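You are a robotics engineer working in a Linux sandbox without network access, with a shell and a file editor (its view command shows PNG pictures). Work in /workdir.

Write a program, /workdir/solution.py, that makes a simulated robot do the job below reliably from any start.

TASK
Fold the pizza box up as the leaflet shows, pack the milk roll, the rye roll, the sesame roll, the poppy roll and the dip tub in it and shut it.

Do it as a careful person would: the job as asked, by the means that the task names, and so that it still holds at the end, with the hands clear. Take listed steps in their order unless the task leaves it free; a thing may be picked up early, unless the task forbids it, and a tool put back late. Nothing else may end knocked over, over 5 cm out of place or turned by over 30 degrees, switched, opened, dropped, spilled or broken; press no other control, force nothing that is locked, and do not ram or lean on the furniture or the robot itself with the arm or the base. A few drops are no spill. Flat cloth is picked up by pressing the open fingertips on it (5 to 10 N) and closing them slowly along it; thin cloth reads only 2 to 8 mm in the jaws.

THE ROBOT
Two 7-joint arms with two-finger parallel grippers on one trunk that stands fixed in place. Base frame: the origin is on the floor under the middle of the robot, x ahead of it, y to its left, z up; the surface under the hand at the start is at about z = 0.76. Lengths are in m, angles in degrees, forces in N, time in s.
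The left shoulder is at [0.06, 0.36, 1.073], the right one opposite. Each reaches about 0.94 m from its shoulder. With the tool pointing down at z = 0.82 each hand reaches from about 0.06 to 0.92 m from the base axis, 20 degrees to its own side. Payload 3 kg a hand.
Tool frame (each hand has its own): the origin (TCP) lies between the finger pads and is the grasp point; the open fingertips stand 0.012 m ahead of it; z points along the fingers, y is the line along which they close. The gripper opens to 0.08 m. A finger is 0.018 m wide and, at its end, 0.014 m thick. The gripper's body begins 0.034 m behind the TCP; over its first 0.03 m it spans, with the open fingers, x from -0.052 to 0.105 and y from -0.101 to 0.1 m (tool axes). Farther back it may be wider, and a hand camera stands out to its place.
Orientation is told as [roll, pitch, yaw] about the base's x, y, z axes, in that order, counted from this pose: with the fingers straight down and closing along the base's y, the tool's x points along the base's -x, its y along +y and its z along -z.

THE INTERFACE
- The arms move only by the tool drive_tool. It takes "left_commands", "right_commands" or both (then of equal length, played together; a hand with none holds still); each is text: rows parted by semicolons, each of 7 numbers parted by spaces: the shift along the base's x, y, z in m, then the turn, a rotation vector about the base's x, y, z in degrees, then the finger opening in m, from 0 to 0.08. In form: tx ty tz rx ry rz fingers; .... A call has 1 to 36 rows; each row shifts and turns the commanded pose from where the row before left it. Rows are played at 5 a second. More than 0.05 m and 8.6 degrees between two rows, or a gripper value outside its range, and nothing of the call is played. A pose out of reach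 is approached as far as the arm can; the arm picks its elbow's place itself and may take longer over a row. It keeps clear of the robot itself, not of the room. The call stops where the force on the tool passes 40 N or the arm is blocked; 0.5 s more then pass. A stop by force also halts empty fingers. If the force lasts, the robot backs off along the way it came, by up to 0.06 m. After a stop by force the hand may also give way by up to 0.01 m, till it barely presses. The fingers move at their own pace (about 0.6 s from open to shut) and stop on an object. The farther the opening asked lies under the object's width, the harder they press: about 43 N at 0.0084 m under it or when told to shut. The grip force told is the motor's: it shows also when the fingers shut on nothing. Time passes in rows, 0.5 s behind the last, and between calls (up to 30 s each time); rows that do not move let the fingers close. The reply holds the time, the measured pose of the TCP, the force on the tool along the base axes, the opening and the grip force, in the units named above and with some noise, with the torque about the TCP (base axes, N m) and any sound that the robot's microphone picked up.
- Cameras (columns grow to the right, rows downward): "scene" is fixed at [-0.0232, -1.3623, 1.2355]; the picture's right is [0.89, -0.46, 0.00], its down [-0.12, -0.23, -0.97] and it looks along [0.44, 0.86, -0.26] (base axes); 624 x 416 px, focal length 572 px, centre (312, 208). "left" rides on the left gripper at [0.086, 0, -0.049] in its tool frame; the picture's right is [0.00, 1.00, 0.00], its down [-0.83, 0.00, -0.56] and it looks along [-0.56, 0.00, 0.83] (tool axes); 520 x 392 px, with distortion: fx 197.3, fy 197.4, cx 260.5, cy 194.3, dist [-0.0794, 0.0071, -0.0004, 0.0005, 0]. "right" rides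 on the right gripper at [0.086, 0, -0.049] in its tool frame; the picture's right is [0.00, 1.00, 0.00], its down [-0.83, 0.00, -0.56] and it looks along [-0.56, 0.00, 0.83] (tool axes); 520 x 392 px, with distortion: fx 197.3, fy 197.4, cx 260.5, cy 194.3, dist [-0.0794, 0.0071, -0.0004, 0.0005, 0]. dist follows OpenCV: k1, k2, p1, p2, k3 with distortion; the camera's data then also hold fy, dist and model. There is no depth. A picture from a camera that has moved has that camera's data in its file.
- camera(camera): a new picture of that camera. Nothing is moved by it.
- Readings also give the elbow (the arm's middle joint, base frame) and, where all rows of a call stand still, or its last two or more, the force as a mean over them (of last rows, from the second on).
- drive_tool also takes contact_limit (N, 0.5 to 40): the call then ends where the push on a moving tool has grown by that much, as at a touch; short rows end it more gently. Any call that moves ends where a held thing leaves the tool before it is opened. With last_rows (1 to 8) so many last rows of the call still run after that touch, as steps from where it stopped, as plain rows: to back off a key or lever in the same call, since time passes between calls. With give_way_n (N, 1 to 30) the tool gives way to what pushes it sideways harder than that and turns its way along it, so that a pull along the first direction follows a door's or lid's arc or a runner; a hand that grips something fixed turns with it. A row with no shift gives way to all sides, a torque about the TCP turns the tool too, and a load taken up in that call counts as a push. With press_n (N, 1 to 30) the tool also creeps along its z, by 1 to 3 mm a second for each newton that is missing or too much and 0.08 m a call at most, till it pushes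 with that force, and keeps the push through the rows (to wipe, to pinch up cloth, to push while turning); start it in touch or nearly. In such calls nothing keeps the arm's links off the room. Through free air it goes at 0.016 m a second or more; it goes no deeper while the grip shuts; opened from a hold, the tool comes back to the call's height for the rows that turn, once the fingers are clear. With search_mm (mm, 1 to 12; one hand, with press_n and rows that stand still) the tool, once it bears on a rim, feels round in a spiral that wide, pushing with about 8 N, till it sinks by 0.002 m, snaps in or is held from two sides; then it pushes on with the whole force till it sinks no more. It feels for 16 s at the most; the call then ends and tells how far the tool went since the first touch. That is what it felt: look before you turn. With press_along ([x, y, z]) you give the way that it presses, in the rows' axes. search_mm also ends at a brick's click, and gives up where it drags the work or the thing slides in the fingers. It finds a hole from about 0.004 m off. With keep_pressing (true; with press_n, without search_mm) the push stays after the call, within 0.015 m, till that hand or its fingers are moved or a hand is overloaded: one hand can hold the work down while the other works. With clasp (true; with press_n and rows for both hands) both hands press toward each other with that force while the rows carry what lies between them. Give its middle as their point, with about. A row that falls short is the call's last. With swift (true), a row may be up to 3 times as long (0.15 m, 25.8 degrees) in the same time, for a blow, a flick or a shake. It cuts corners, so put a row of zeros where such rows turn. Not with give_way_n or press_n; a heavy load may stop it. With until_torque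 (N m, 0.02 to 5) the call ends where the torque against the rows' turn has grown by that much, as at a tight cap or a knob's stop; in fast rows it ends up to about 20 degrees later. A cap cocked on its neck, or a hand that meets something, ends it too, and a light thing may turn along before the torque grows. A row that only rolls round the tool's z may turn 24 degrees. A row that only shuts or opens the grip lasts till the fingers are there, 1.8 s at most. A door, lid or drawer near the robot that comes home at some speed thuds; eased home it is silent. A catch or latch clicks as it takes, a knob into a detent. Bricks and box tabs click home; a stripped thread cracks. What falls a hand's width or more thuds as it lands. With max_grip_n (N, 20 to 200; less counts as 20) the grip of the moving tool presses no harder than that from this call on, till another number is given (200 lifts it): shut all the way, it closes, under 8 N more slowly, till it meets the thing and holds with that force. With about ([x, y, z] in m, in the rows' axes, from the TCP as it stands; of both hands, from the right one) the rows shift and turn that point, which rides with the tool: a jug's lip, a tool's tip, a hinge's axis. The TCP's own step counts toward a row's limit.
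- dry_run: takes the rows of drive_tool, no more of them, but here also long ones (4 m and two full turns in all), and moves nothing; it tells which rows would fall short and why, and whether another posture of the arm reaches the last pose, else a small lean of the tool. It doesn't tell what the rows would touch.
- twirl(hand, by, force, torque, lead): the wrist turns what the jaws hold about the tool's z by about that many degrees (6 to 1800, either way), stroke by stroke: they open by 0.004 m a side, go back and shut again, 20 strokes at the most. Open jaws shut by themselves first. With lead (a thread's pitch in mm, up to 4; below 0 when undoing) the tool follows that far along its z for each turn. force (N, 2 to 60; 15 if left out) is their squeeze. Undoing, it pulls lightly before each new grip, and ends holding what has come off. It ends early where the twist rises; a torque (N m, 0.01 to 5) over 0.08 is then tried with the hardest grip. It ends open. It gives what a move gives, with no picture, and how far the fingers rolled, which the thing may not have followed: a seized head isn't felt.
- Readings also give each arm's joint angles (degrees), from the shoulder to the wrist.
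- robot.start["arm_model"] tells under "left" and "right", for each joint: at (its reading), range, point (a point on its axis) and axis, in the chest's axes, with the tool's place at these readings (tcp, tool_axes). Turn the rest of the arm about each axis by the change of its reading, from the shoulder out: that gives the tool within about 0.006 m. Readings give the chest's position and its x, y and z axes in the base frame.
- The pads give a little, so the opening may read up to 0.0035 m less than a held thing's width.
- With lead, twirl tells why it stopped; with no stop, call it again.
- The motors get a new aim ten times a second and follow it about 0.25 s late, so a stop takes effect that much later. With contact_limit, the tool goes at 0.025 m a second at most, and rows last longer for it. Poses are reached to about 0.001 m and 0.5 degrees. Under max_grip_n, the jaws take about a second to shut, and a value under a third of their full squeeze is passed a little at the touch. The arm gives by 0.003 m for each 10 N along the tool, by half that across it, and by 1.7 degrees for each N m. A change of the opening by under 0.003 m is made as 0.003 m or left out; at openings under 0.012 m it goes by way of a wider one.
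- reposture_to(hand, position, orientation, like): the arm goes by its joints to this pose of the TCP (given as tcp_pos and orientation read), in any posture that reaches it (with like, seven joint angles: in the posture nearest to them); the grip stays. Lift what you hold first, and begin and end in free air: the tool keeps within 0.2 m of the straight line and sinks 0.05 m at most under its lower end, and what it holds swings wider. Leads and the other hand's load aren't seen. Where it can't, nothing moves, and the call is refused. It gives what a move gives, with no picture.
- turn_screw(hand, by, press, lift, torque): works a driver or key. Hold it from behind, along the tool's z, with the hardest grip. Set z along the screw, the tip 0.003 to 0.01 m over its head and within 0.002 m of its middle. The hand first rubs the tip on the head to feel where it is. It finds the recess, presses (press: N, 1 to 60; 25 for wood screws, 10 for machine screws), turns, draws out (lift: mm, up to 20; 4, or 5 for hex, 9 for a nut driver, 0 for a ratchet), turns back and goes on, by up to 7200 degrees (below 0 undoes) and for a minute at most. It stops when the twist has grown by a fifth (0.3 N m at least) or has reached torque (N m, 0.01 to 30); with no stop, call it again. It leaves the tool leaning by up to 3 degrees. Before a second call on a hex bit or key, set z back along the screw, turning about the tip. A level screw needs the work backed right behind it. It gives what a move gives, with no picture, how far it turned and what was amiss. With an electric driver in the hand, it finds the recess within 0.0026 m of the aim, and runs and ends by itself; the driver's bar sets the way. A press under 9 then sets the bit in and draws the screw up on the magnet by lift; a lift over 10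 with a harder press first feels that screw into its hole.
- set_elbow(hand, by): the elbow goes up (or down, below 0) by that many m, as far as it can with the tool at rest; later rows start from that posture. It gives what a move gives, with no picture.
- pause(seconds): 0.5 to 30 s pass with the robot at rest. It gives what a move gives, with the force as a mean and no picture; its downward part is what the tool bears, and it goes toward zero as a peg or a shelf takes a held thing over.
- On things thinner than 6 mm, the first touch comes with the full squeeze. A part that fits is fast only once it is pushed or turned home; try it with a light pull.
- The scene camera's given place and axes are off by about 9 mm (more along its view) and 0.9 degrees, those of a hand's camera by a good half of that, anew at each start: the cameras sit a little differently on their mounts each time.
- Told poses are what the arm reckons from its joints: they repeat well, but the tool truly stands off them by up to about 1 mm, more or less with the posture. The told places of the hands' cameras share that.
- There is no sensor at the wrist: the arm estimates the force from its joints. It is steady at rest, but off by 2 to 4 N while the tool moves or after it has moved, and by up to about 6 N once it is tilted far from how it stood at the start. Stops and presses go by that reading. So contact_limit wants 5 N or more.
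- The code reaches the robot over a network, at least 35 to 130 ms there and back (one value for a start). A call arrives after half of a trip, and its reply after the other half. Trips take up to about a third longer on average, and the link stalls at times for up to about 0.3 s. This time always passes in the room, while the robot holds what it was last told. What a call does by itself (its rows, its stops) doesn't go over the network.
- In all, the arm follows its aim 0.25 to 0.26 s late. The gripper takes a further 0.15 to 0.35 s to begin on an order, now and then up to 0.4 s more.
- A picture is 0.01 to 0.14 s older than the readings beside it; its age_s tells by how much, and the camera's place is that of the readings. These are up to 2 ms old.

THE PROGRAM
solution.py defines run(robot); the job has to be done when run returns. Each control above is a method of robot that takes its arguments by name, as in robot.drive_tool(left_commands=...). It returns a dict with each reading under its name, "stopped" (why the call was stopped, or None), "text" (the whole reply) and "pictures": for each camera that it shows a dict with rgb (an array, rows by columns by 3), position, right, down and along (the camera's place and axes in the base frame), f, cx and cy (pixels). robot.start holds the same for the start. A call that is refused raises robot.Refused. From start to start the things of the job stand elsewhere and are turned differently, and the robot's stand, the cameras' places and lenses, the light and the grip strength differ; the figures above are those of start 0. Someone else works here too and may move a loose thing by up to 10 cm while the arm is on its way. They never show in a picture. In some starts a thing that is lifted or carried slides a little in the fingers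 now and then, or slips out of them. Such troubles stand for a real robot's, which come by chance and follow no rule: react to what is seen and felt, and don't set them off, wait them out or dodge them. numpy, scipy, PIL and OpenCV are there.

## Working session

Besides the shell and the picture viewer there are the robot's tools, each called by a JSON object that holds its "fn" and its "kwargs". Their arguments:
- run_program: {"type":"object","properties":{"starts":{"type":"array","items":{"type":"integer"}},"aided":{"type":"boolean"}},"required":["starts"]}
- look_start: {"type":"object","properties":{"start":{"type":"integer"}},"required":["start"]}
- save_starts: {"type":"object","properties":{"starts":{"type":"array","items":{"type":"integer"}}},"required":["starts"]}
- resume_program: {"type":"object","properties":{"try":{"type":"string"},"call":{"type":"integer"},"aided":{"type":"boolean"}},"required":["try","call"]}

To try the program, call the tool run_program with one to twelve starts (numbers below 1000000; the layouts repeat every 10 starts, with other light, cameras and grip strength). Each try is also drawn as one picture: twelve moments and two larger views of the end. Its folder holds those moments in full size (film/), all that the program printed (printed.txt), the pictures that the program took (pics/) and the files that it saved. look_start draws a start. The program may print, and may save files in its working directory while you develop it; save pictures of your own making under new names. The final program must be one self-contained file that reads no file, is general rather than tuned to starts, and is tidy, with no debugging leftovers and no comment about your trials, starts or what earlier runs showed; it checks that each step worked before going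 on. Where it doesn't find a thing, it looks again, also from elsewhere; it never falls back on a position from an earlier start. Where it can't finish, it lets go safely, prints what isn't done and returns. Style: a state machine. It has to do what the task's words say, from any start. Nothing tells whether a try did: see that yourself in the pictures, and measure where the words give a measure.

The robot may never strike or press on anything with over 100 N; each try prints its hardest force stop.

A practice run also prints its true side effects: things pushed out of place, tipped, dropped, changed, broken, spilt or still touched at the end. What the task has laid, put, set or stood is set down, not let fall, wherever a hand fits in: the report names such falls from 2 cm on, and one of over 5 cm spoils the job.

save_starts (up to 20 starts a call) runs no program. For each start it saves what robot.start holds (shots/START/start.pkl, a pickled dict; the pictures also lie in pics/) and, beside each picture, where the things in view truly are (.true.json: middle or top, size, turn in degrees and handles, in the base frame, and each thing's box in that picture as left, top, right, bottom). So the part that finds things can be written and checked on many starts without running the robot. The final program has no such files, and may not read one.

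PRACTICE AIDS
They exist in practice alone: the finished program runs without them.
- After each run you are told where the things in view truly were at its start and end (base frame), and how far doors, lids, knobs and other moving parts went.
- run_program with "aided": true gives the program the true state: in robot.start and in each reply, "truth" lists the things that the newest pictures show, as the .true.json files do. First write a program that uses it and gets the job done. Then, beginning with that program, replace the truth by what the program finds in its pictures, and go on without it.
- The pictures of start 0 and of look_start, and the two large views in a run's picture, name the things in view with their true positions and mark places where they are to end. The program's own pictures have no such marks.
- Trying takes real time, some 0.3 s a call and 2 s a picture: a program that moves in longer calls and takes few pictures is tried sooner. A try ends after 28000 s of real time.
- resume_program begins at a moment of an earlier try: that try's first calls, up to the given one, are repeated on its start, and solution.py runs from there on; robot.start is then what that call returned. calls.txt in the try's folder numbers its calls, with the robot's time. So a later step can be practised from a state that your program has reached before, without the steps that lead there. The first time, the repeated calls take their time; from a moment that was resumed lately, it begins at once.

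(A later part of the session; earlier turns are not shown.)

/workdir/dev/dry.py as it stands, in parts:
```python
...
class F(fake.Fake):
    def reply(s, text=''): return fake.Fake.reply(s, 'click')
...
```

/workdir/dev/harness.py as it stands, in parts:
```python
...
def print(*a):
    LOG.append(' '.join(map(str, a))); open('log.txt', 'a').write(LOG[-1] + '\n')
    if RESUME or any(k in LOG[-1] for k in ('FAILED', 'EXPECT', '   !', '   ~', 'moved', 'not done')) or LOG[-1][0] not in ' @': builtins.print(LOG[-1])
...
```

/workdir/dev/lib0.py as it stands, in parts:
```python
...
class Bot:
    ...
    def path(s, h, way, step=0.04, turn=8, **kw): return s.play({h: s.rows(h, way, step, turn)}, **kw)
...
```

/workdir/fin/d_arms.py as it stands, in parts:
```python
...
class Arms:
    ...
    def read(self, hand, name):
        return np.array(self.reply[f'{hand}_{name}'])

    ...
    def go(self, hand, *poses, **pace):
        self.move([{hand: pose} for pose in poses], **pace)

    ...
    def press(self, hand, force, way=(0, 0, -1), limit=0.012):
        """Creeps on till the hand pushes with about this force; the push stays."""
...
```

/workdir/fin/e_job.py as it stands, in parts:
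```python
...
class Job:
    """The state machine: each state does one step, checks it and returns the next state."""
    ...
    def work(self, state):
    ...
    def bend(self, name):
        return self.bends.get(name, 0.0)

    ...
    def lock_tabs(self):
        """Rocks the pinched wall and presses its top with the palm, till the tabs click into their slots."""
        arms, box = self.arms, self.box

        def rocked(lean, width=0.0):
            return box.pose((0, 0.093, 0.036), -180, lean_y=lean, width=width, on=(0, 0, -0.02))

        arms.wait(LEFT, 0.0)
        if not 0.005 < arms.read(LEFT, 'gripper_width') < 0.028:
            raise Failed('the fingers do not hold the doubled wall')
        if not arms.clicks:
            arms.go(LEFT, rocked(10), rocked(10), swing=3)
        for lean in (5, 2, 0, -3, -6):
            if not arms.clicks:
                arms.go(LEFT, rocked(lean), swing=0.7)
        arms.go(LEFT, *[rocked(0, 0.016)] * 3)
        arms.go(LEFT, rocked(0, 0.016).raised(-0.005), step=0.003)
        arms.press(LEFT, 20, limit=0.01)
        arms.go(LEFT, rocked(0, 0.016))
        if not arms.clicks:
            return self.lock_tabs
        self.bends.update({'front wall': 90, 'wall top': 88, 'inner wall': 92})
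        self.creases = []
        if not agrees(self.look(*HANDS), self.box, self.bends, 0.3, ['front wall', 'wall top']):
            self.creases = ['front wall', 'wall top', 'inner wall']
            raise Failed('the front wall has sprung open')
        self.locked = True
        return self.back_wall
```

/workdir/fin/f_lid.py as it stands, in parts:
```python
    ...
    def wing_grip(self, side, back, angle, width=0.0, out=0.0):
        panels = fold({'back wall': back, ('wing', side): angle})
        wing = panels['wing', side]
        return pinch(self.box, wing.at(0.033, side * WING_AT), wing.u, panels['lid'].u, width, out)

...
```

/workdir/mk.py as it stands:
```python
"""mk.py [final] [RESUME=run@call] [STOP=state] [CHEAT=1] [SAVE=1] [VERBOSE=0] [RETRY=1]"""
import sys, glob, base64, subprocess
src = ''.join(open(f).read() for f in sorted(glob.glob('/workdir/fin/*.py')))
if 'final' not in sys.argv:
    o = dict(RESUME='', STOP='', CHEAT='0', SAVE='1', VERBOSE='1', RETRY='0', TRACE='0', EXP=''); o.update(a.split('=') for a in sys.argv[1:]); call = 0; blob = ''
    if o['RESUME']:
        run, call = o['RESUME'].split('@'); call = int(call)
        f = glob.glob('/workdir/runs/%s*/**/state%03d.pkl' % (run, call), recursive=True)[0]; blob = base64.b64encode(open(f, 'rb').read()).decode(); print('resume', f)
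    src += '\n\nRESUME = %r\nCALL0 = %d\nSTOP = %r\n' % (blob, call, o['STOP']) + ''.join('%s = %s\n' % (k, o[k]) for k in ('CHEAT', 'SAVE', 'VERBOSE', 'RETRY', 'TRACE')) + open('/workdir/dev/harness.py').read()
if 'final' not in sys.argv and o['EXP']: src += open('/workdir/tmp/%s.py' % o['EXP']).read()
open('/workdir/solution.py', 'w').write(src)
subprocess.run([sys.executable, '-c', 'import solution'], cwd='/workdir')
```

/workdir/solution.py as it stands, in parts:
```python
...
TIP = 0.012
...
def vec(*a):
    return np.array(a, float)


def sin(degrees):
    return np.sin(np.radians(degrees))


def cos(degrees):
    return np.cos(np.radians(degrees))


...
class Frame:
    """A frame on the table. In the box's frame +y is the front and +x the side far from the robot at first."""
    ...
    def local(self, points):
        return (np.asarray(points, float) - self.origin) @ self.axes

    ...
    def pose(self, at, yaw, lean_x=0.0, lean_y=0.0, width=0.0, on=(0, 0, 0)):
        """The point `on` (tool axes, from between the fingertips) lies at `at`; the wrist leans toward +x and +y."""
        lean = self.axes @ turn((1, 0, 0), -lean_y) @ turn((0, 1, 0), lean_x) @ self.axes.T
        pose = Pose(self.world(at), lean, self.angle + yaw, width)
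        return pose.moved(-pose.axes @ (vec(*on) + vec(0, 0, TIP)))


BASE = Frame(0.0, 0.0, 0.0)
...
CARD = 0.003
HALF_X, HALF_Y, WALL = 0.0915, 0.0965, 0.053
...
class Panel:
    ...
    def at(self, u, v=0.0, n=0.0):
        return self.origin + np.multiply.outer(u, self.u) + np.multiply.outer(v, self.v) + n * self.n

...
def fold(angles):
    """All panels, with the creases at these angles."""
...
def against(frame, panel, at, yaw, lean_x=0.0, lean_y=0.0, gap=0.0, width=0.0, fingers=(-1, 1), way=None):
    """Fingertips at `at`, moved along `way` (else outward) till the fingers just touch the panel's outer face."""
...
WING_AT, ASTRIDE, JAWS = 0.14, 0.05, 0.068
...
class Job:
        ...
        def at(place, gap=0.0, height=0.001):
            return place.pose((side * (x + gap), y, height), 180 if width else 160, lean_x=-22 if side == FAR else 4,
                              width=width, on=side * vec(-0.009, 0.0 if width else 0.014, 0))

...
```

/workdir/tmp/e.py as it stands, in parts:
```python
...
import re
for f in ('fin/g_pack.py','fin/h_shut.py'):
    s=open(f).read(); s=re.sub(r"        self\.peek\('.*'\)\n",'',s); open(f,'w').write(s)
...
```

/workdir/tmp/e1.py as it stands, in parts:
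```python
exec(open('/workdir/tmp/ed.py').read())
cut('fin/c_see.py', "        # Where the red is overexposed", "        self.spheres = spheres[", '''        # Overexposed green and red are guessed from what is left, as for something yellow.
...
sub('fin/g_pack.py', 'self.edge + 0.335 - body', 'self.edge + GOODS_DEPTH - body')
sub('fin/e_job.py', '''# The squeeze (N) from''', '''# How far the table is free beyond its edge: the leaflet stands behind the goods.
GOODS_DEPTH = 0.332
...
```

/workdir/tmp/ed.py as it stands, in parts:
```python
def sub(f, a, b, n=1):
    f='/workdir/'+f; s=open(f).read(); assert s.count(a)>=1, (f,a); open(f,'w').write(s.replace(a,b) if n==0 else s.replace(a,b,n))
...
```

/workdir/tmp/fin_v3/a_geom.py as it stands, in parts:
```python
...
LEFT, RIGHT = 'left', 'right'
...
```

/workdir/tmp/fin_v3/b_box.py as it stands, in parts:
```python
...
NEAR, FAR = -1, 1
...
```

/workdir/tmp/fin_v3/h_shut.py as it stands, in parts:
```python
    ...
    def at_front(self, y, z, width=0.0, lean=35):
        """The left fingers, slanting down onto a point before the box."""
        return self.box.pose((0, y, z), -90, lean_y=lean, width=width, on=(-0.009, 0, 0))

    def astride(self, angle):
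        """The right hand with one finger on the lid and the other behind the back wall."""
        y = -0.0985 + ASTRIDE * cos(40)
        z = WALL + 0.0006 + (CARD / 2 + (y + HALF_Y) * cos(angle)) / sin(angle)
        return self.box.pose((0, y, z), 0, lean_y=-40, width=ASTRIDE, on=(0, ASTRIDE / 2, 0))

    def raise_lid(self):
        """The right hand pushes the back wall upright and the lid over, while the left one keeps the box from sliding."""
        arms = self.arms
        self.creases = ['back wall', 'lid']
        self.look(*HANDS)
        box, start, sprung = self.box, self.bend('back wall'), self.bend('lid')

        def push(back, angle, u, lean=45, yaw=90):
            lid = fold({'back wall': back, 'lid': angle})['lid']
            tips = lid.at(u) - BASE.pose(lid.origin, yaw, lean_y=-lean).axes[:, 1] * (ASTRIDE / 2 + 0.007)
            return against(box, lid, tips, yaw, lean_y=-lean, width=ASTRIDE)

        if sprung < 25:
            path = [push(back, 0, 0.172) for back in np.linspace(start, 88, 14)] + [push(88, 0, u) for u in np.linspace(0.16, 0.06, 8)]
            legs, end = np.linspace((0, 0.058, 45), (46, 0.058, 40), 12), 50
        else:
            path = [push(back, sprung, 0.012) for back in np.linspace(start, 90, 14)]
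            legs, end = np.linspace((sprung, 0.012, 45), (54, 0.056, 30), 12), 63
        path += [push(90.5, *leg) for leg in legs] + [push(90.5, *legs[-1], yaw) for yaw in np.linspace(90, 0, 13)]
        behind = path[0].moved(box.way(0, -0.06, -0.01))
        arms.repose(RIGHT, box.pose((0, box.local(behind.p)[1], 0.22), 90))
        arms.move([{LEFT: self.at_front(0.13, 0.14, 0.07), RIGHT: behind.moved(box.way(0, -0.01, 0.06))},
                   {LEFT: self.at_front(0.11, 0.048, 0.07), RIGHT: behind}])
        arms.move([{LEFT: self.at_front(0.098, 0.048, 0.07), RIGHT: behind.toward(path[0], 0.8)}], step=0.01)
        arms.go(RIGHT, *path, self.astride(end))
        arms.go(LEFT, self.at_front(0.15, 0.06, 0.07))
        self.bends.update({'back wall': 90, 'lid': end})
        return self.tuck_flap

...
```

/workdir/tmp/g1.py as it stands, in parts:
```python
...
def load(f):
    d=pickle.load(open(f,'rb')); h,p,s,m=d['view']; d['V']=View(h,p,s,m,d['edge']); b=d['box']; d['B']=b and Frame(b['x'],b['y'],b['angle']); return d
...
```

View /workdir/tmp/v.png

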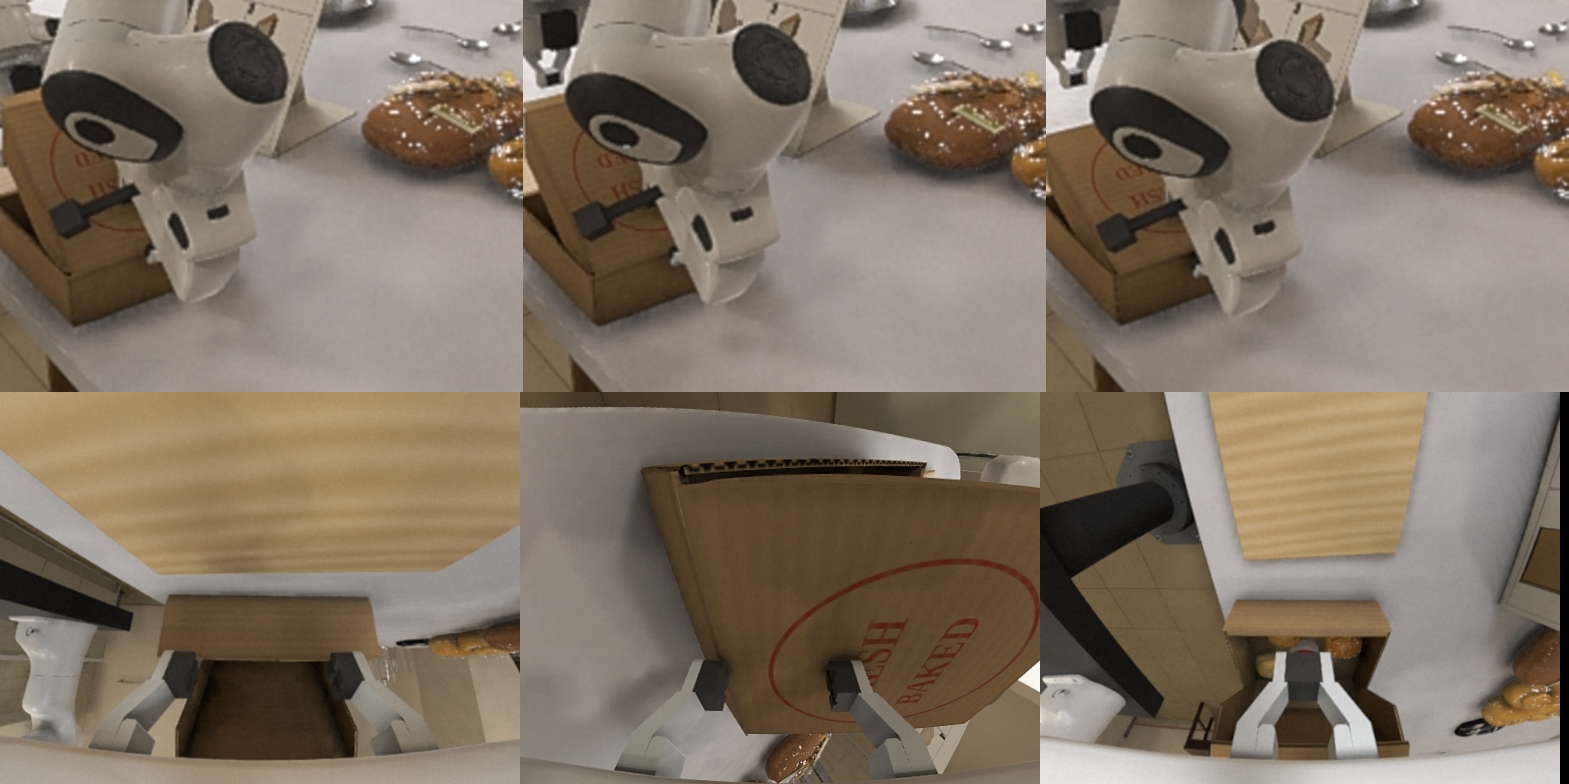

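```bash
cd /workdir && cat > tmp/x60.py <<'EOF'


def exp(job):
    arms = job.arms
    def show(tag):
        for c in ('scene', LEFT, RIGHT): job.robot.camera(camera=c)
        T = {k.replace('pizza box ', ''): t['now'] for k, t in job.robot.T.items() if 'now' in t}
        print(tag, np.round(arms.read(RIGHT, 'contact_force')), ' '.join('%s %.1f' % (''.join(w[0] for w in k.split()), v) for k, v in sorted(T.items())))
    show('start')
    arms.go(LEFT, job.at_front(0.16, 0.14, lean=0))
    for a in (54, 57, 60, 63):
        try:
            arms.go(RIGHT, job.astride(a), step=0.002)
        except Stopped as e:
            print('stop', e)
        show('astride %d' % a)
EOF
python mk.py RESUME=124_start3075@430 EXP=x60 VERBOSE=1
```

```text
resume /workdir/runs/124_start3075/state430.pkl
```

{"fn": "resume_program", "kwargs": {"try": "124_start3075", "call": 430, "aided": true}}

```text
start 3075: the program ran to its end; ended at 840 s after 20 calls; force stops 0; side effects: roll box back is still touched; roll box lid is still touched; picture: runs/126_start3075/film.png
truly, at the start (base frame, m): pizza box middle [0.717, -0.247, 0.761], turned -176.0 degrees; milk roll middle [0.582, 0.175, 0.782], turned -87.0 degrees; pizza box inside top [0.717, -0.248, 0.763], turned -176.0 degrees; rye roll middle [0.587, 0.092, 0.781], turned -62.0 degrees; sesame roll middle [0.668, 0.18, 0.781], turned -37.0 degrees; poppy roll middle [0.672, 0.096, 0.781], turned -12.0 degrees; dip tub middle [0.775, 0.09, 0.773], turned -90.0 degrees; pizza box right side middle [0.599, -0.256, 0.761], turned to 0.0 degrees (shut 90.0, open 0.0); pizza box right front ear middle [0.59, -0.133, 0.761], turned to -0.0 degrees (shut 90.0, open 0.0); bread board middle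 [0.627, 0.136, 0.764], turned -87.0 degrees; pizza box front wall middle [0.707, -0.124, 0.761], turned to -0.0 degrees (shut 90.0, open 0.0); pizza box right back ear middle [0.608, -0.378, 0.761], turned to 0.0 degrees (shut 90.0, open 0.0); pizza box wall top middle [0.705, -0.094, 0.761], turned to -0.0 degrees (shut 90.0, open 0.0); pizza box inner wall middle [0.703, -0.065, 0.761], turned to -0.0 degrees (shut 90.0, open 0.0); pizza box back wall middle [0.726, -0.37, 0.761], turned to -0.0 degrees (shut 90.0, open 0.0); pizza box leaflet middle [0.93, 0.21, 0.893], turned -75.0 degrees
truly, at the end (base frame, m): pizza box middle [0.618, -0.106, 0.761], turned 180.0 degrees; milk roll middle [0.564, -0.135, 0.776], turned -2.0 degrees; pizza box inside top [0.618, -0.107, 0.763], turned 180.0 degrees; rye roll middle [0.643, -0.162, 0.776], turned 178.0 degrees; sesame roll middle [0.671, -0.077, 0.776], turned -4.0 degrees; poppy roll middle [0.588, -0.051, 0.776], turned -91.0 degrees; dip tub middle [0.616, -0.106, 0.776], turned -96.0 degrees; pizza box back wall middle [0.617, -0.202, 0.788], turned to 90.5 degrees (shut 90.0, open 0.0); pizza box lid middle [0.617, -0.13, 0.871], turned to 51.7 degrees (shut 90.0, open 0.0); pizza box right back ear middle [0.555, -0.198, 0.788], turned to 90.0 degrees (shut 90.0, open 0.0); pizza box left back ear middle [0.679, -0.199, 0.788], turned to 90.0 degrees (shut 90.0, open 0.0); pizza box lid flap middle [0.618, -0.036, 0.922], turned to 49.5 degrees (shut 90.0, open 0.0); pizza box right lid wing middle [0.531, -0.113, 0.856], turned to 91.9 degrees (shut 90.0, open 0.0); pizza box left lid wing middle [0.704, -0.115, 0.856], turned to 91.6 degrees (shut 90.0, open 0.0); pizza box wall top middle [0.618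, -0.012, 0.815], turned to 87.7 degrees (shut 90.0, open 0.0); pizza box right side middle [0.526, -0.105, 0.788], turned to 89.8 degrees (shut 90.0, open 0.0)
truly, parts that move: pizza box right side turns from 90 (shut) to 0 (open) degrees: 0 at the start, 0 to 89.8 on the way, 89.8 at the end; pizza box right front ear turns from 90 (shut) to 0 (open) degrees: -0 at the start, -0 to 89.6 on the way, 89.6 at the end; pizza box front wall turns from 90 (shut) to 0 (open) degrees: -0 at the start, -0 to 89.5 on the way, 89.5 at the end; pizza box right back ear turns from 90 (shut) to 0 (open) degrees: 0 at the start, 0 to 90 on the way, 90 at the end; pizza box wall top turns from 90 (shut) to 0 (open) degrees: -0 at the start, -0 to 87.7 on the way, 87.7 at the end; pizza box inner wall turns from 90 (shut) to 0 (open) degrees: -0 at the start, -0 to 91.5 on the way, 91.5 at the end; pizza box back wall turns from 90 (shut) to 0 (open) degrees: -0 at the start, -0 to 90.5 on the way, 90.5 at the end; pizza box lid turns from 90 (shut) to 0 (open) degrees: 49.7 at the start, 49.7 to 51.7 on the way, 51.7 at the end
start [2. 0. 9.] bw 90.5 fw 89.5 iw 91.5 llw 91.6 l 49.7 lf 49.5 rbe 90.0 rfe 89.6 rlw 91.9 rs 89.8 wt 87.7
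astride 54 [-2. -1. 13.] bw 90.5 fw 89.5 iw 91.5 lbe 90.0 llw 91.6 ls 90.4 l 51.1 lf 49.5 rbe 90.0 rfe 89.6 rlw 91.9 rs 89.8 wt 87.7
astride 57 [-3. -2. 18.] bw 90.5 lbe 90.0 llw 91.6 ls 90.4 l 51.3 lf 49.5 rbe 90.0 rlw 91.9 rs 89.8 wt 87.7
astride 60 [-4. -2. 25.] bw 90.5 lbe 90.0 llw 91.6 ls 90.4 l 51.6 lf 49.5 rbe 90.0 rlw 91.9 rs 89.8 wt 87.7
astride 63 [-2. -1. 29.] bw 90.5 lbe 90.0 llw 91.6 l 51.7 lf 49.5 rbe 90.0 rlw 91.9 rs 89.8 wt 87.7
```

```bash
cd /workdir && python mk.py final && cat > tmp/t1.py <<'EOF'
import sys; sys.path.insert(0,'/workdir')
from solution import *
box=Frame(0,0,0)
def astride(angle,gap=0):
    y = -0.0985 - gap + ASTRIDE * cos(40)
    z = WALL + 0.0006 + (CARD / 2 + (y + HALF_Y) * cos(angle)) / sin(angle)
    return box.pose((0, y, z), 0, lean_y=-40, width=ASTRIDE, on=(0, ASTRIDE / 2, 0))
def push(back, angle, u, lean=45, yaw=90):
    lid = fold({'back wall': back, 'lid': angle})['lid']
    tips = lid.at(u) - BASE.pose(lid.origin, yaw, lean_y=-lean).axes[:, 1] * (ASTRIDE / 2 + 0.007)
    return against(box, lid, tips, yaw, lean_y=-lean, width=ASTRIDE)
def tips(p):
    return [np.round(box.local(p.p+p.axes@vec(0,s*ASTRIDE/2,TIP))[1:]*1000,1) for s in (-1,1)]
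for leg,end in (((46,.058,40),50),((54,.056,30),63)):
    for yaw in (90,45,20,0): print('push',leg,yaw,tips(push(90.5,*leg,yaw)))
    for g in (0,.005): print('astride',end,g,tips(astride(end,g)))
print(tips(astride(68)),tips(astride(88)))
EOF
python tmp/t1.py
```

```text
push (46, 0.058, 40) 90 [array([-55.4,  95.9]), array([-55.4,  95.9])]
push (46, 0.058, 40) 45 [array([-86.3,  70.1]), array([-59.3,  92.8])]
push (46, 0.058, 40) 20 [array([-96.4,  61.5]), array([-60.4,  91.7])]
push (46, 0.058, 40) 0 [array([-99. ,  59.2]), array([-60.7,  91.3])]
astride 50 0 [array([-98.5,  53.9]), array([-60.2,  86. ])]
astride 50 0.005 [array([-103.5,   49.7]), array([-65.2,  81.8])]
push (54, 0.056, 30) 90 [array([-51.8,  88.9]), array([-51.8,  88.9])]
push (54, 0.056, 30) 45 [array([-86.9,  69. ]), array([-56.2,  86.6])]
push (54, 0.056, 30) 20 [array([-98.2,  62.2]), array([-57.6,  85.7])]
push (54, 0.056, 30) 0 [array([-101.1,   60.3]), array([-57.8,  85.3])]
astride 63 0 [array([-98.5,  41.6]), array([-60.2,  73.8])]
astride 63 0.005 [array([-103.5,   39.1]), array([-65.2,  71.2])]
[array([-98.5,  37.7]), array([-60.2,  69.9])] [array([-98.5,  24.2]), array([-60.2,  56.4])]
```

```bash
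cd /workdir && python - <<'EOF'
exec(open('/workdir/tmp/ed.py').read())
sub('fin/h_shut.py','''    def astride(self, angle):
        """The right hand with one finger on the lid and the other behind the back wall."""
        y = -0.0985 + ASTRIDE * cos(40)''','''    def astride(self, angle, gap=0.0):
        """The right hand with one finger on the lid and the other behind the back wall."""
        y = -0.0985 - gap + ASTRIDE * cos(40)''')
sub('fin/h_shut.py','self.astride(end))','self.astride(end, 0.006))')
EOF
python mk.py RESUME=124_start3075@419 VERBOSE=0 RETRY=1
```

```text
resume /workdir/runs/124_start3075/state419.pkl
```

{"fn": "resume_program", "kwargs": {"try": "124_start3075", "call": 419, "aided": true}}

```text
start 3075: the program ran to its end; ended at 864 s after 29 calls; force stops 0; side effects: none; picture: runs/127_start3075/film.png
truly, at the start (base frame, m): pizza box middle [0.717, -0.247, 0.761], turned -176.0 degrees; milk roll middle [0.582, 0.175, 0.782], turned -87.0 degrees; pizza box inside top [0.717, -0.248, 0.763], turned -176.0 degrees; rye roll middle [0.587, 0.092, 0.781], turned -62.0 degrees; sesame roll middle [0.668, 0.18, 0.781], turned -37.0 degrees; poppy roll middle [0.672, 0.096, 0.781], turned -12.0 degrees; dip tub middle [0.775, 0.09, 0.773], turned -90.0 degrees; pizza box right side middle [0.599, -0.256, 0.761], turned to 0.0 degrees (shut 90.0, open 0.0); pizza box right front ear middle [0.59, -0.133, 0.761], turned to -0.0 degrees (shut 90.0, open 0.0); bread board middle [0.627, 0.136, 0.764], turned -87.0 degrees; pizza box front wall middle [0.707, -0.124, 0.761], turned to -0.0 degrees (shut 90.0, open 0.0); pizza box right back ear middle [0.608, -0.378, 0.761], turned to 0.0 degrees (shut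 90.0, open 0.0); pizza box wall top middle [0.705, -0.094, 0.761], turned to -0.0 degrees (shut 90.0, open 0.0); pizza box inner wall middle [0.703, -0.065, 0.761], turned to -0.0 degrees (shut 90.0, open 0.0); pizza box back wall middle [0.726, -0.37, 0.761], turned to -0.0 degrees (shut 90.0, open 0.0); pizza box leaflet middle [0.93, 0.21, 0.893], turned -75.0 degrees
truly, at the end (base frame, m): pizza box wall top middle [0.62, -0.008, 0.815], turned to 87.5 degrees (shut 90.0, open 0.0); pizza box lid middle [0.618, -0.109, 0.813], turned to 93.2 degrees (shut 90.0, open 0.0); pizza box lid flap middle [0.62, -0.017, 0.79], turned to 86.6 degrees (shut 90.0, open 0.0); pizza box inner wall middle [0.62, -0.012, 0.789], turned to 91.7 degrees (shut 90.0, open 0.0); pizza box front wall middle [0.62, -0.005, 0.788], turned to 89.5 degrees (shut 90.0, open 0.0); pizza box right lid wing middle [0.532, -0.104, 0.792], turned to 91.6 degrees (shut 90.0, open 0.0); pizza box right side middle [0.526, -0.1, 0.788], turned to 89.8 degrees (shut 90.0, open 0.0); pizza box left side middle [0.709, -0.104, 0.788], turned to 90.4 degrees (shut 90.0, open 0.0); pizza box back wall middle [0.616, -0.199, 0.788], turned to 87.7 degrees (shut 90.0, open 0.0); bread board middle [0.627, 0.136, 0.764], turned -87.0 degrees; pizza box leaflet middle [0.93, 0.21, 0.893], turned -75.0 degrees
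truly, parts that move: pizza box right side turns from 90 (shut) to 0 (open) degrees: 0 at the start, 0 to 155.4 on the way, 89.8 at the end; pizza box right front ear turns from 90 (shut) to 0 (open) degrees: -0 at the start, -52.5 to 161.9 on the way, 89.6 at the end; pizza box front wall turns from 90 (shut) to 0 (open) degrees: -0 at the start, -0.3 to 90.5 on the way, 89.5 at the end; pizza box right back ear turns from 90 (shut) to 0 (open) degrees: 0 at the start, -60.1 to 163.1 on the way, 89.5 at the end; pizza box wall top turns from 90 (shut) to 0 (open) degrees: -0 at the start, -0 to 97 on the way, 87.5 at the end; pizza box inner wall turns from 90 (shut) to 0 (open) degrees: -0 at the start, -0 to 110.6 on the way, 91.7 at the end; pizza box back wall turns from 90 (shut) to 0 (open) degrees: -0 at the start, -0.1 to 90.5 on the way, 87.7 at the end; pizza box left side turns from 90 (shut) to 0 (open) degrees: 0 at the start, -0.1 to 156.2 on the way, 90.4 at the end
@419 raise_lid
   look 424 (0.611 -0.104 0.0) err -0.3 -0.3 -0.7 267/306 | bw 24/? lid -0/-2
@430 tuck_flap
@439 press_lid
   look 448 (0.618 -0.102 -1.1) err -0.0 -0.0 -0.3 372/448 | bw 88/? lid 90/93
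```

```bash
cd /workdir && sed -n '/@.* front_wall/,/@.* flap/p' runs/124_start3026/log.txt | cut -c1-200; grep -n "@" runs/124_start3026/log.txt | sed -n '12,20p'; python - <<'EOF'
import glob,pickle
for r in sorted(glob.glob('/workdir/runs/124_start*')+glob.glob('/workdir/runs/099_start*')+glob.glob('/workdir/runs/11[0-9]_start*')):
    out=[]
    for f in sorted(glob.glob(r+'/look*.pkl')):
        d=pickle.load(open(f,'rb'))
        if 'wall top' in d['bends'] and d['bends']['wall top']>60: out.append('%s:%.0f/%.0f'%(d['state'][:6],d['bends']['wall top'],d['bends'].get('inner wall',0)))
    print(r[-13:],' '.join(out))
EOF
```

```text
@167 front_wall
   look 180 (0.401 -0.145 -2.2) err -0.1 1.2 0.2 84/85 | fw 40/?
@180 inner_wall
@186 lock_tabs
   look 204 (0.400 -0.144 -2.2) err 0.9 1.3 -0.1 190/191 | 
@204 back_wall
   look 212 (0.591 -0.151 -89.9) err -0.7 0.1 0.3 158/163 | 
@219 flap
26:@157 square_sides
28:@167 front_wall
30:@180 inner_wall
31:@186 lock_tabs
33:@204 back_wall
35:@219 flap
36:@226 wings
37:@238 square_wings
38:@261 turn_back
099_start1050 lock_t:88/91 back_w:88/91 turn_b:88/91 raise_:88/91 press_:88/91
099_start1051 lock_t:89/91 back_w:89/91 turn_b:88/91 raise_:88/91 press_:88/91
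099_start1052 lock_t:88/91 back_w:88/91 turn_b:88/91 raise_:88/91 press_:88/91
099_start1053 lock_t:87/92 back_w:87/92 turn_b:87/92 raise_:87/92 press_:87/92
099_start1054 lock_t:87/92 back_w:87/92 turn_b:87/93 raise_:87/93 press_:86/93
099_start1055 lock_t:88/92 back_w:88/92 turn_b:88/92 raise_:88/92 press_:87/92
099_start1056 lock_t:87/92 back_w:87/92 turn_b:87/92 raise_:87/92 press_:87/92
099_start1057 lock_t:88/91 back_w:88/91 turn_b:88/91 raise_:88/91 press_:88/91
099_start1058 lock_t:89/90 back_w:89/91 turn_b:88/91 raise_:88/91 press_:88/91
099_start1059 lock_t:88/92 back_w:88/92 turn_b:87/92 raise_:87/92 press_:87/92
115_start2028 lock_t:88/91 back_w:88/91 turn_b:88/91 raise_:88/91 press_:88/91
115_start3015 lock_t:88/92 back_w:88/92 turn_b:88/92 raise_:88/92 press_:87/92
115_start3036 lock_t:88/92 back_w:88/92 turn_b:88/92 raise_:88/92 press_:87/92
115_start3053 lock_t:87/92 back_w:87/92 turn_b:87/92 raise_:87/92 press_:86/93
115_start3054 lock_t:88/91 back_w:88/91 turn_b:88/91 raise_:88/91 press_:88/91
115_start3060 lock_t:89/90 back_w:89/90 turn_b:89/91 raise_:89/91 press_:88/91
115_start3064 lock_t:88/91 back_w:88/91 turn_b:88/91 raise_:88/91 press_:88/91
115_start3067 lock_t:87/92 back_w:87/92 turn_b:87/92 raise_:87/92 press_:87/92
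115_start3084 lock_t:87/92 back_w:87/92 turn_b:87/92 raise_:87/92 press_:87/92
115_start3088 lock_t:89/90 back_w:89/90 turn_b:89/90 raise_:89/90 press_:88/91
115_start3090 lock_t:88/91 back_w:88/91 turn_b:88/92 raise_:88/92 press_:88/92
115_start3094 lock_t:88/91 back_w:88/91 turn_b:88/91 turn_b:88/91 square:88/91 square:88/91 square:88/91 square:88/91 square:88/91 square:88/91
116_start3094 
117_start3094 
118_start3094 
119_start3094 
124_start3001 lock_t:88/91 back_w:88/91 turn_b:88/92 raise_:88/92 press_:87/92
124_start3017 lock_t:88/91 back_w:88/91 turn_b:88/91 raise_:88/91 press_:88/92
124_start3023 lock_t:88/91 back_w:88/91 turn_b:88/92 raise_:88/92 press_:88/92
124_start3026 lock_t:82/97 back_w:82/97 turn_b:82/97 raise_:82/97 press_:82/97
124_start3032 lock_t:87/93 back_w:87/93 turn_b:87/93 raise_:87/93 press_:86/93
124_start3047 lock_t:87/92 back_w:87/92 turn_b:86/93 raise_:86/93 press_:86/93
124_start3050 lock_t:88/92 back_w:88/92 turn_b:87/92 raise_:87/92 press_:87/92
124_start3053 lock_t:87/92 back_w:87/92 turn_b:87/92 raise_:87/92 press_:87/92
124_start3069 lock_t:88/91 back_w:88/91 turn_b:88/92 raise_:88/92 press_:88/92
124_start3075 lock_t:88/91 back_w:88/91 turn_b:88/91 raise_:88/91 tuck_f:88/92 raise_:88/92 press_:87/93
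124_start3091 lock_t:88/91 back_w:88/91 turn_b:88/91 raise_:88/91 press_:88/91
124_start3094 lock_t:87/92 back_w:87/92 turn_b:87/92 raise_:87/92 press_:87/92
```

```bash
cd /workdir && cat > tmp/x61.py <<'EOF'


def exp(job):
    arms = job.arms
    play = arms.play
    def traced(hands, path):
        r = play(hands, path)
        heard = [l for l in arms.reply['text'].split('\n') if l.startswith('heard')]
        job.robot.camera(camera='scene'); job.robot.camera(camera=LEFT)
        T = {k.replace('pizza box ', ''): t['now'] for k, t in job.robot.T.items() if 'now' in t}
        print(job.robot.n, hands, len(path), 'z %.4f' % (arms.read(LEFT, 'tcp_pos')[2] - 0.76), 'aim %.4f' % (arms.aim[LEFT].p[2] - 0.76), np.round(arms.read(LEFT, 'contact_force')), arms.read(LEFT, 'gripper_width'), arms.read(LEFT, 'finger_force'), heard, ' '.join('%s %.1f' % (''.join(w[0] for w in k.split()), v) for k, v in sorted(T.items()) if 'wall' in k))
        return r
    arms.play = traced
    job.look = lambda *h: (_ for _ in ()).throw(SystemError())
    try: Job.lock_tabs(job)
    except SystemError: pass
EOF
python mk.py RESUME=124_start3026@186 EXP=x61 VERBOSE=1; sed -n '185,205p' runs/124_start3026/calls.txt
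```

```text
resume /workdir/runs/124_start3026/state186.pkl
185 394.0 s drive_tool
186 396.3 s drive_tool
187 397.7 s drive_tool
188 399.3 s drive_tool
189 401.6 s drive_tool
190 403.2 s drive_tool
191 404.4 s drive_tool
192 406.0 s drive_tool
193 407.7 s drive_tool
194 408.7 s drive_tool
195 409.7 s drive_tool
196 410.5 s drive_tool
197 411.4 s drive_tool
198 412.2 s drive_tool
199 413.4 s drive_tool
200 417.1 s drive_tool
201 418.8 s reposture_to
202 419.7 s reposture_to
203 419.8 s camera
204 419.9 s camera
205 422.9 s drive_tool
```

{"fn": "resume_program", "kwargs": {"try": "124_start3026", "call": 186, "aided": true}}

```text
start 3026: the program ran to its end; ended at 418 s after 42 calls; force stops 0; side effects: roll box is still touched; roll box lid is still touched; picture: runs/128_start3026/film.png
truly, at the start (base frame, m): pizza box middle [0.552, -0.188, 0.761], turned 150.0 degrees; milk roll middle [0.435, 0.242, 0.782], turned -88.0 degrees; pizza box inside top [0.551, -0.189, 0.763], turned 150.0 degrees; rye roll middle [0.439, 0.158, 0.781], turned -63.0 degrees; sesame roll middle [0.521, 0.245, 0.781], turned -38.0 degrees; poppy roll middle [0.525, 0.162, 0.781], turned -13.0 degrees; dip tub middle [0.625, 0.14, 0.773], turned -90.0 degrees; pizza box front wall middle [0.613, -0.08, 0.761], turned to -0.0 degrees (shut 90.0, open 0.0); pizza box left side middle [0.655, -0.246, 0.761], turned to 0.0 degrees (shut 90.0, open 0.0); pizza box wall top middle [0.628, -0.054, 0.761], turned to -0.0 degrees (shut 90.0, open 0.0); pizza box left front ear middle [0.715, -0.139, 0.761], turned to -0.0 degrees (shut 90.0, open 0.0); pizza box inner wall middle [0.642, -0.029, 0.761], turned to -0.0 degrees (shut 90.0, open 0.0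); pizza box right side middle [0.449, -0.129, 0.761], turned to 0.0 degrees (shut 90.0, open 0.0); pizza box right front ear middle [0.51, -0.023, 0.761], turned to -0.0 degrees (shut 90.0, open 0.0); pizza box back wall middle [0.491, -0.295, 0.761], turned to -0.0 degrees (shut 90.0, open 0.0); pizza box left back ear middle [0.594, -0.352, 0.761], turned to 0.0 degrees (shut 90.0, open 0.0)
truly, at the end (base frame, m): pizza box middle [0.4, -0.144, 0.761], turned 178.0 degrees; pizza box inside top [0.4, -0.145, 0.763], turned 178.0 degrees; dip tub middle [0.625, 0.14, 0.773], turned -90.0 degrees; pizza box front wall middle [0.404, -0.047, 0.788], turned to 89.5 degrees (shut 90.0, open 0.0); pizza box inner wall middle [0.404, -0.054, 0.789], turned to 92.1 degrees (shut 90.0, open 0.0); pizza box back wall middle [0.395, -0.267, 0.761], turned to 0.0 degrees (shut 90.0, open 0.0); pizza box wall top middle [0.404, -0.05, 0.815], turned to 87.1 degrees (shut 90.0, open 0.0); pizza box left front ear middle [0.466, -0.053, 0.788], turned to 89.6 degrees (shut 90.0, open 0.0); pizza box left back ear middle [0.459, -0.242, 0.788], turned to 85.4 degrees (shut 90.0, open 0.0); pizza box right back ear middle [0.334, -0.235, 0.788], turned to 87.8 degrees (shut 90.0, open 0.0); pizza box lid middle [0.391, -0.385, 0.761], turned to -0.0 degrees (shut 90.0, open 0.0); pizza box left side middle [0.492, -0.147, 0.788], turned to 90.0 degrees (shut 90.0, open 0.0); pizza box right side middle [0.309, -0.14, 0.788], turned to 89.1 degrees (shut 90.0, open 0.0); pizza box left lid wing middle [0.498, -0.393, 0.762], turned to 1.0 degrees (shut 90.0, open 0.0); pizza box right lid wing middle [0.283, -0.384, 0.762], turned to 0.1 degrees (shut 90.0, open 0.0); pizza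 box lid flap middle [0.386, -0.498, 0.762], turned to 0.1 degrees (shut 90.0, open 0.0)
truly, parts that move: pizza box front wall turns from 90 (shut) to 0 (open) degrees: -0 at the start, -0.5 to 90.5 on the way, 89.5 at the end; pizza box left side turns from 90 (shut) to 0 (open) degrees: 0 at the start, -0.1 to 156.3 on the way, 90 at the end; pizza box wall top turns from 90 (shut) to 0 (open) degrees: -0 at the start, -0 to 97.2 on the way, 87.1 at the end; pizza box left front ear turns from 90 (shut) to 0 (open) degrees: -0 at the start, -63.1 to 162.2 on the way, 89.6 at the end; pizza box inner wall turns from 90 (shut) to 0 (open) degrees: -0 at the start, -0 to 113.4 on the way, 92.1 at the end; pizza box right side turns from 90 (shut) to 0 (open) degrees: 0 at the start, 0 to 155.4 on the way, 89.1 at the end; pizza box right front ear turns from 90 (shut) to 0 (open) degrees: -0 at the start, -53.1 to 162.8 on the way, 89.6 at the end; pizza box back wall turns from 90 (shut) to 0 (open) degrees: -0 at the start, -0.1 to 9.1 on the way, 0 at the end
189 ['left'] 4 z 0.0309 aim 0.0280 [1. 2. 9.] 0.009 43.3 [] bw 0.0 fw 90.0 iw 108.4 wt 71.8
192 ['left'] 5 z 0.0309 aim 0.0281 [2. 2. 7.] 0.0107 43.2 [] bw -0.0 fw 90.1 iw 113.4 wt 66.5
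195 ['left'] 8 z 0.0306 aim 0.0280 [2. 0. 7.] 0.0096 42.7 [] bw -0.0 fw 89.8 iw 107.1 wt 73.1
198 ['left'] 5 z 0.0304 aim 0.0280 [ 3. -3.  5.] 0.009 42.7 [] bw 0.0 fw 89.7 iw 104.2 wt 76.1
201 ['left'] 3 z 0.0301 aim 0.0280 [ 1. -1.  4.] 0.009 43.1 [] bw 0.0 fw 89.8 iw 102.5 wt 77.9
204 ['left'] 5 z 0.0300 aim 0.0280 [ 2. -1.  6.] 0.009 43.1 ['heard: click, click'] bw 0.0 fw 90.4 iw 100.9 wt 79.6
207 ['left'] 3 z 0.0281 aim 0.0280 [3. 1. 2.] 0.0162 0.1 [] bw 0.0 fw 89.6 iw 100.3 wt 78.7
210 ['left'] 2 z 0.0229 aim 0.0230 [5. 2. 4.] 0.0162 0.0 [] bw 0.0 fw 89.6 iw 100.3 wt 78.8
213 ['left'] 2 z 0.0229 aim 0.0183 [ 5.  2. 12.] 0.0162 0.1 [] bw 0.0 fw 90.0 iw 100.2 wt 78.9
216 ['left'] 1 z 0.0226 aim 0.0159 [ 4.  2. 18.] 0.0162 0.1 [] bw 0.0 fw 90.4 iw 97.9 wt 81.3
219 ['left'] 1 z 0.0222 aim 0.0153 [ 4.  2. 17.] 0.0162 0.0 [] bw 0.0 fw 90.4 iw 97.0 wt 82.2
222 ['left'] 1 z 0.0221 aim 0.0145 [ 4.  3. 18.] 0.0162 0.1 [] bw 0.0 fw 90.5 iw 95.6 wt 83.5
225 ['left'] 1 z 0.0217 aim 0.0139 [ 3.  1. 20.] 0.0162 0.0 [] bw 0.0 fw 90.4 iw 92.3 wt 86.9
228 ['left'] 1 z 0.0279 aim 0.0280 [3. 0. 1.] 0.0162 0.1 [] bw 0.0 fw 89.5 iw 92.1 wt 87.1
```

```bash
cd /workdir && python - <<'EOF'
exec(open('/workdir/tmp/ed.py').read())
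sub('fin/e_job.py','arms.press(LEFT, 20, limit=0.01)','arms.press(LEFT, 25)')
EOF
python mk.py RESUME=124_start3026@186 EXP=x61 VERBOSE=1
```

```text
resume /workdir/runs/124_start3026/state186.pkl
```

{"fn": "resume_program", "kwargs": {"try": "124_start3026", "call": 186, "aided": true}}

```text
start 3026: the program ran to its end; ended at 417 s after 39 calls; force stops 0; side effects: roll box is still touched; roll box lid is still touched; picture: runs/129_start3026/film.png
truly, at the start (base frame, m): pizza box middle [0.552, -0.188, 0.761], turned 150.0 degrees; milk roll middle [0.435, 0.242, 0.782], turned -88.0 degrees; pizza box inside top [0.551, -0.189, 0.763], turned 150.0 degrees; rye roll middle [0.439, 0.158, 0.781], turned -63.0 degrees; sesame roll middle [0.521, 0.245, 0.781], turned -38.0 degrees; poppy roll middle [0.525, 0.162, 0.781], turned -13.0 degrees; dip tub middle [0.625, 0.14, 0.773], turned -90.0 degrees; pizza box front wall middle [0.613, -0.08, 0.761], turned to -0.0 degrees (shut 90.0, open 0.0); pizza box left side middle [0.655, -0.246, 0.761], turned to 0.0 degrees (shut 90.0, open 0.0); pizza box wall top middle [0.628, -0.054, 0.761], turned to -0.0 degrees (shut 90.0, open 0.0); pizza box left front ear middle [0.715, -0.139, 0.761], turned to -0.0 degrees (shut 90.0, open 0.0); pizza box inner wall middle [0.642, -0.029, 0.761], turned to -0.0 degrees (shut 90.0, open 0.0); pizza box right side middle [0.449, -0.129, 0.761], turned to 0.0 degrees (shut 90.0, open 0.0); pizza box right front ear middle [0.51, -0.023, 0.761], turned to -0.0 degrees (shut 90.0, open 0.0); pizza box back wall middle [0.491, -0.295, 0.761], turned to -0.0 degrees (shut 90.0, open 0.0); pizza box left back ear middle [0.594, -0.352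, 0.761], turned to 0.0 degrees (shut 90.0, open 0.0)
truly, at the end (base frame, m): pizza box middle [0.4, -0.144, 0.761], turned 178.0 degrees; pizza box inside top [0.4, -0.145, 0.763], turned 178.0 degrees; dip tub middle [0.625, 0.14, 0.773], turned -90.0 degrees; pizza box front wall middle [0.404, -0.047, 0.788], turned to 89.5 degrees (shut 90.0, open 0.0); pizza box inner wall middle [0.404, -0.054, 0.789], turned to 91.0 degrees (shut 90.0, open 0.0); pizza box back wall middle [0.395, -0.267, 0.761], turned to 0.0 degrees (shut 90.0, open 0.0); pizza box wall top middle [0.404, -0.05, 0.815], turned to 88.2 degrees (shut 90.0, open 0.0); pizza box left front ear middle [0.466, -0.053, 0.788], turned to 89.6 degrees (shut 90.0, open 0.0); pizza box left back ear middle [0.459, -0.242, 0.788], turned to 85.4 degrees (shut 90.0, open 0.0); pizza box right back ear middle [0.334, -0.235, 0.788], turned to 87.8 degrees (shut 90.0, open 0.0); pizza box lid middle [0.391, -0.385, 0.761], turned to -0.0 degrees (shut 90.0, open 0.0); pizza box right side middle [0.309, -0.14, 0.788], turned to 89.2 degrees (shut 90.0, open 0.0); pizza box left side middle [0.492, -0.147, 0.788], turned to 90.0 degrees (shut 90.0, open 0.0); pizza box left lid wing middle [0.498, -0.393, 0.762], turned to 1.0 degrees (shut 90.0, open 0.0); pizza box right lid wing middle [0.283, -0.384, 0.762], turned to 0.1 degrees (shut 90.0, open 0.0); pizza box lid flap middle [0.386, -0.498, 0.762], turned to 0.1 degrees (shut 90.0, open 0.0)
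truly, parts that move: pizza box front wall turns from 90 (shut) to 0 (open) degrees: -0 at the start, -0 to 90.5 on the way, 89.5 at the end; pizza box left side turns from 90 (shut) to 0 (open) degrees: 0 at the start, 0 to 90 on the way, 90 at the end; pizza box wall top turns from 90 (shut) to 0 (open) degrees: -0 at the start, -0 to 88.2 on the way, 88.2 at the end; pizza box left front ear turns from 90 (shut) to 0 (open) degrees: -0 at the start, -0 to 90.1 on the way, 89.6 at the end; pizza box inner wall turns from 90 (shut) to 0 (open) degrees: -0 at the start, -0 to 113.3 on the way, 91 at the end; pizza box right side turns from 90 (shut) to 0 (open) degrees: 0 at the start, 0 to 89.2 on the way, 89.2 at the end; pizza box right front ear turns from 90 (shut) to 0 (open) degrees: -0 at the start, -0 to -0 on the way, -0 at the end; pizza box back wall turns from 90 (shut) to 0 (open) degrees: -0 at the start, -0 to -0 on the way, 0 at the end
189 ['left'] 4 z 0.0309 aim 0.0280 [1. 1. 9.] 0.009 43.3 [] bw 0.0 fw 90.0 iw 108.4 wt 71.8
192 ['left'] 5 z 0.0309 aim 0.0281 [1. 3. 7.] 0.0107 43.2 [] bw -0.0 fw 90.1 iw 113.3 wt 66.6
195 ['left'] 8 z 0.0305 aim 0.0280 [2. 1. 8.] 0.0096 42.7 [] bw -0.0 fw 89.8 iw 106.9 wt 73.3
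198 ['left'] 5 z 0.0301 aim 0.0280 [ 2. -2.  5.] 0.009 42.6 [] bw 0.0 fw 89.7 iw 103.9 wt 76.5
201 ['left'] 3 z 0.0300 aim 0.0280 [0. 1. 5.] 0.009 43.1 [] bw 0.0 fw 89.7 iw 102.2 wt 78.2
204 ['left'] 5 z 0.0298 aim 0.0280 [2. 0. 6.] 0.009 43.1 ['heard: click, click'] bw 0.0 fw 90.4 iw 100.6 wt 79.9
207 ['left'] 3 z 0.0284 aim 0.0280 [4. 2. 2.] 0.0162 0.1 [] bw 0.0 fw 89.6 iw 100.2 wt 78.9
210 ['left'] 2 z 0.0234 aim 0.0230 [2. 2. 2.] 0.0162 0.0 [] bw 0.0 fw 89.6 iw 100.2 wt 78.9
213 ['left'] 2 z 0.0228 aim 0.0180 [ 2.  3. 13.] 0.0162 0.1 [] bw 0.0 fw 90.5 iw 99.8 wt 79.3
216 ['left'] 2 z 0.0224 aim 0.0145 [ 1.  4. 19.] 0.0162 0.1 [] bw 0.0 fw 90.5 iw 95.8 wt 83.4
219 ['left'] 1 z 0.0216 aim 0.0127 [ 1.  5. 22.] 0.0162 0.1 [] bw 0.0 fw 90.5 iw 92.0 wt 87.2
222 ['left'] 1 z 0.0215 aim 0.0118 [ 1.  6. 24.] 0.0162 0.1 [] bw 0.0 fw 90.5 iw 91.0 wt 88.2
225 ['left'] 1 z 0.0281 aim 0.0280 [2. 4. 1.] 0.0162 0.1 [] bw 0.0 fw 89.5 iw 91.0 wt 88.2
```

```bash
cd /workdir && cat > tmp/x62.py <<'EOF'


def exp(job):
    real, skipped = job.squeeze_wing, []
    def faulty(hand):
        if hand == RIGHT and not skipped:
            skipped.append(1)
            job.arms.go(RIGHT, job.wing_grip(FAR, job.bend('back wall'), 92, 0.07, 0.08))
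            return
        real(hand)
    job.squeeze_wing = faulty
    job.work(job.square_wings)
EOF
python mk.py RESUME=124_start3026@238 EXP=x62 VERBOSE=0 RETRY=1 STOP=find_good
```

```text
resume /workdir/runs/124_start3026/state238.pkl
```

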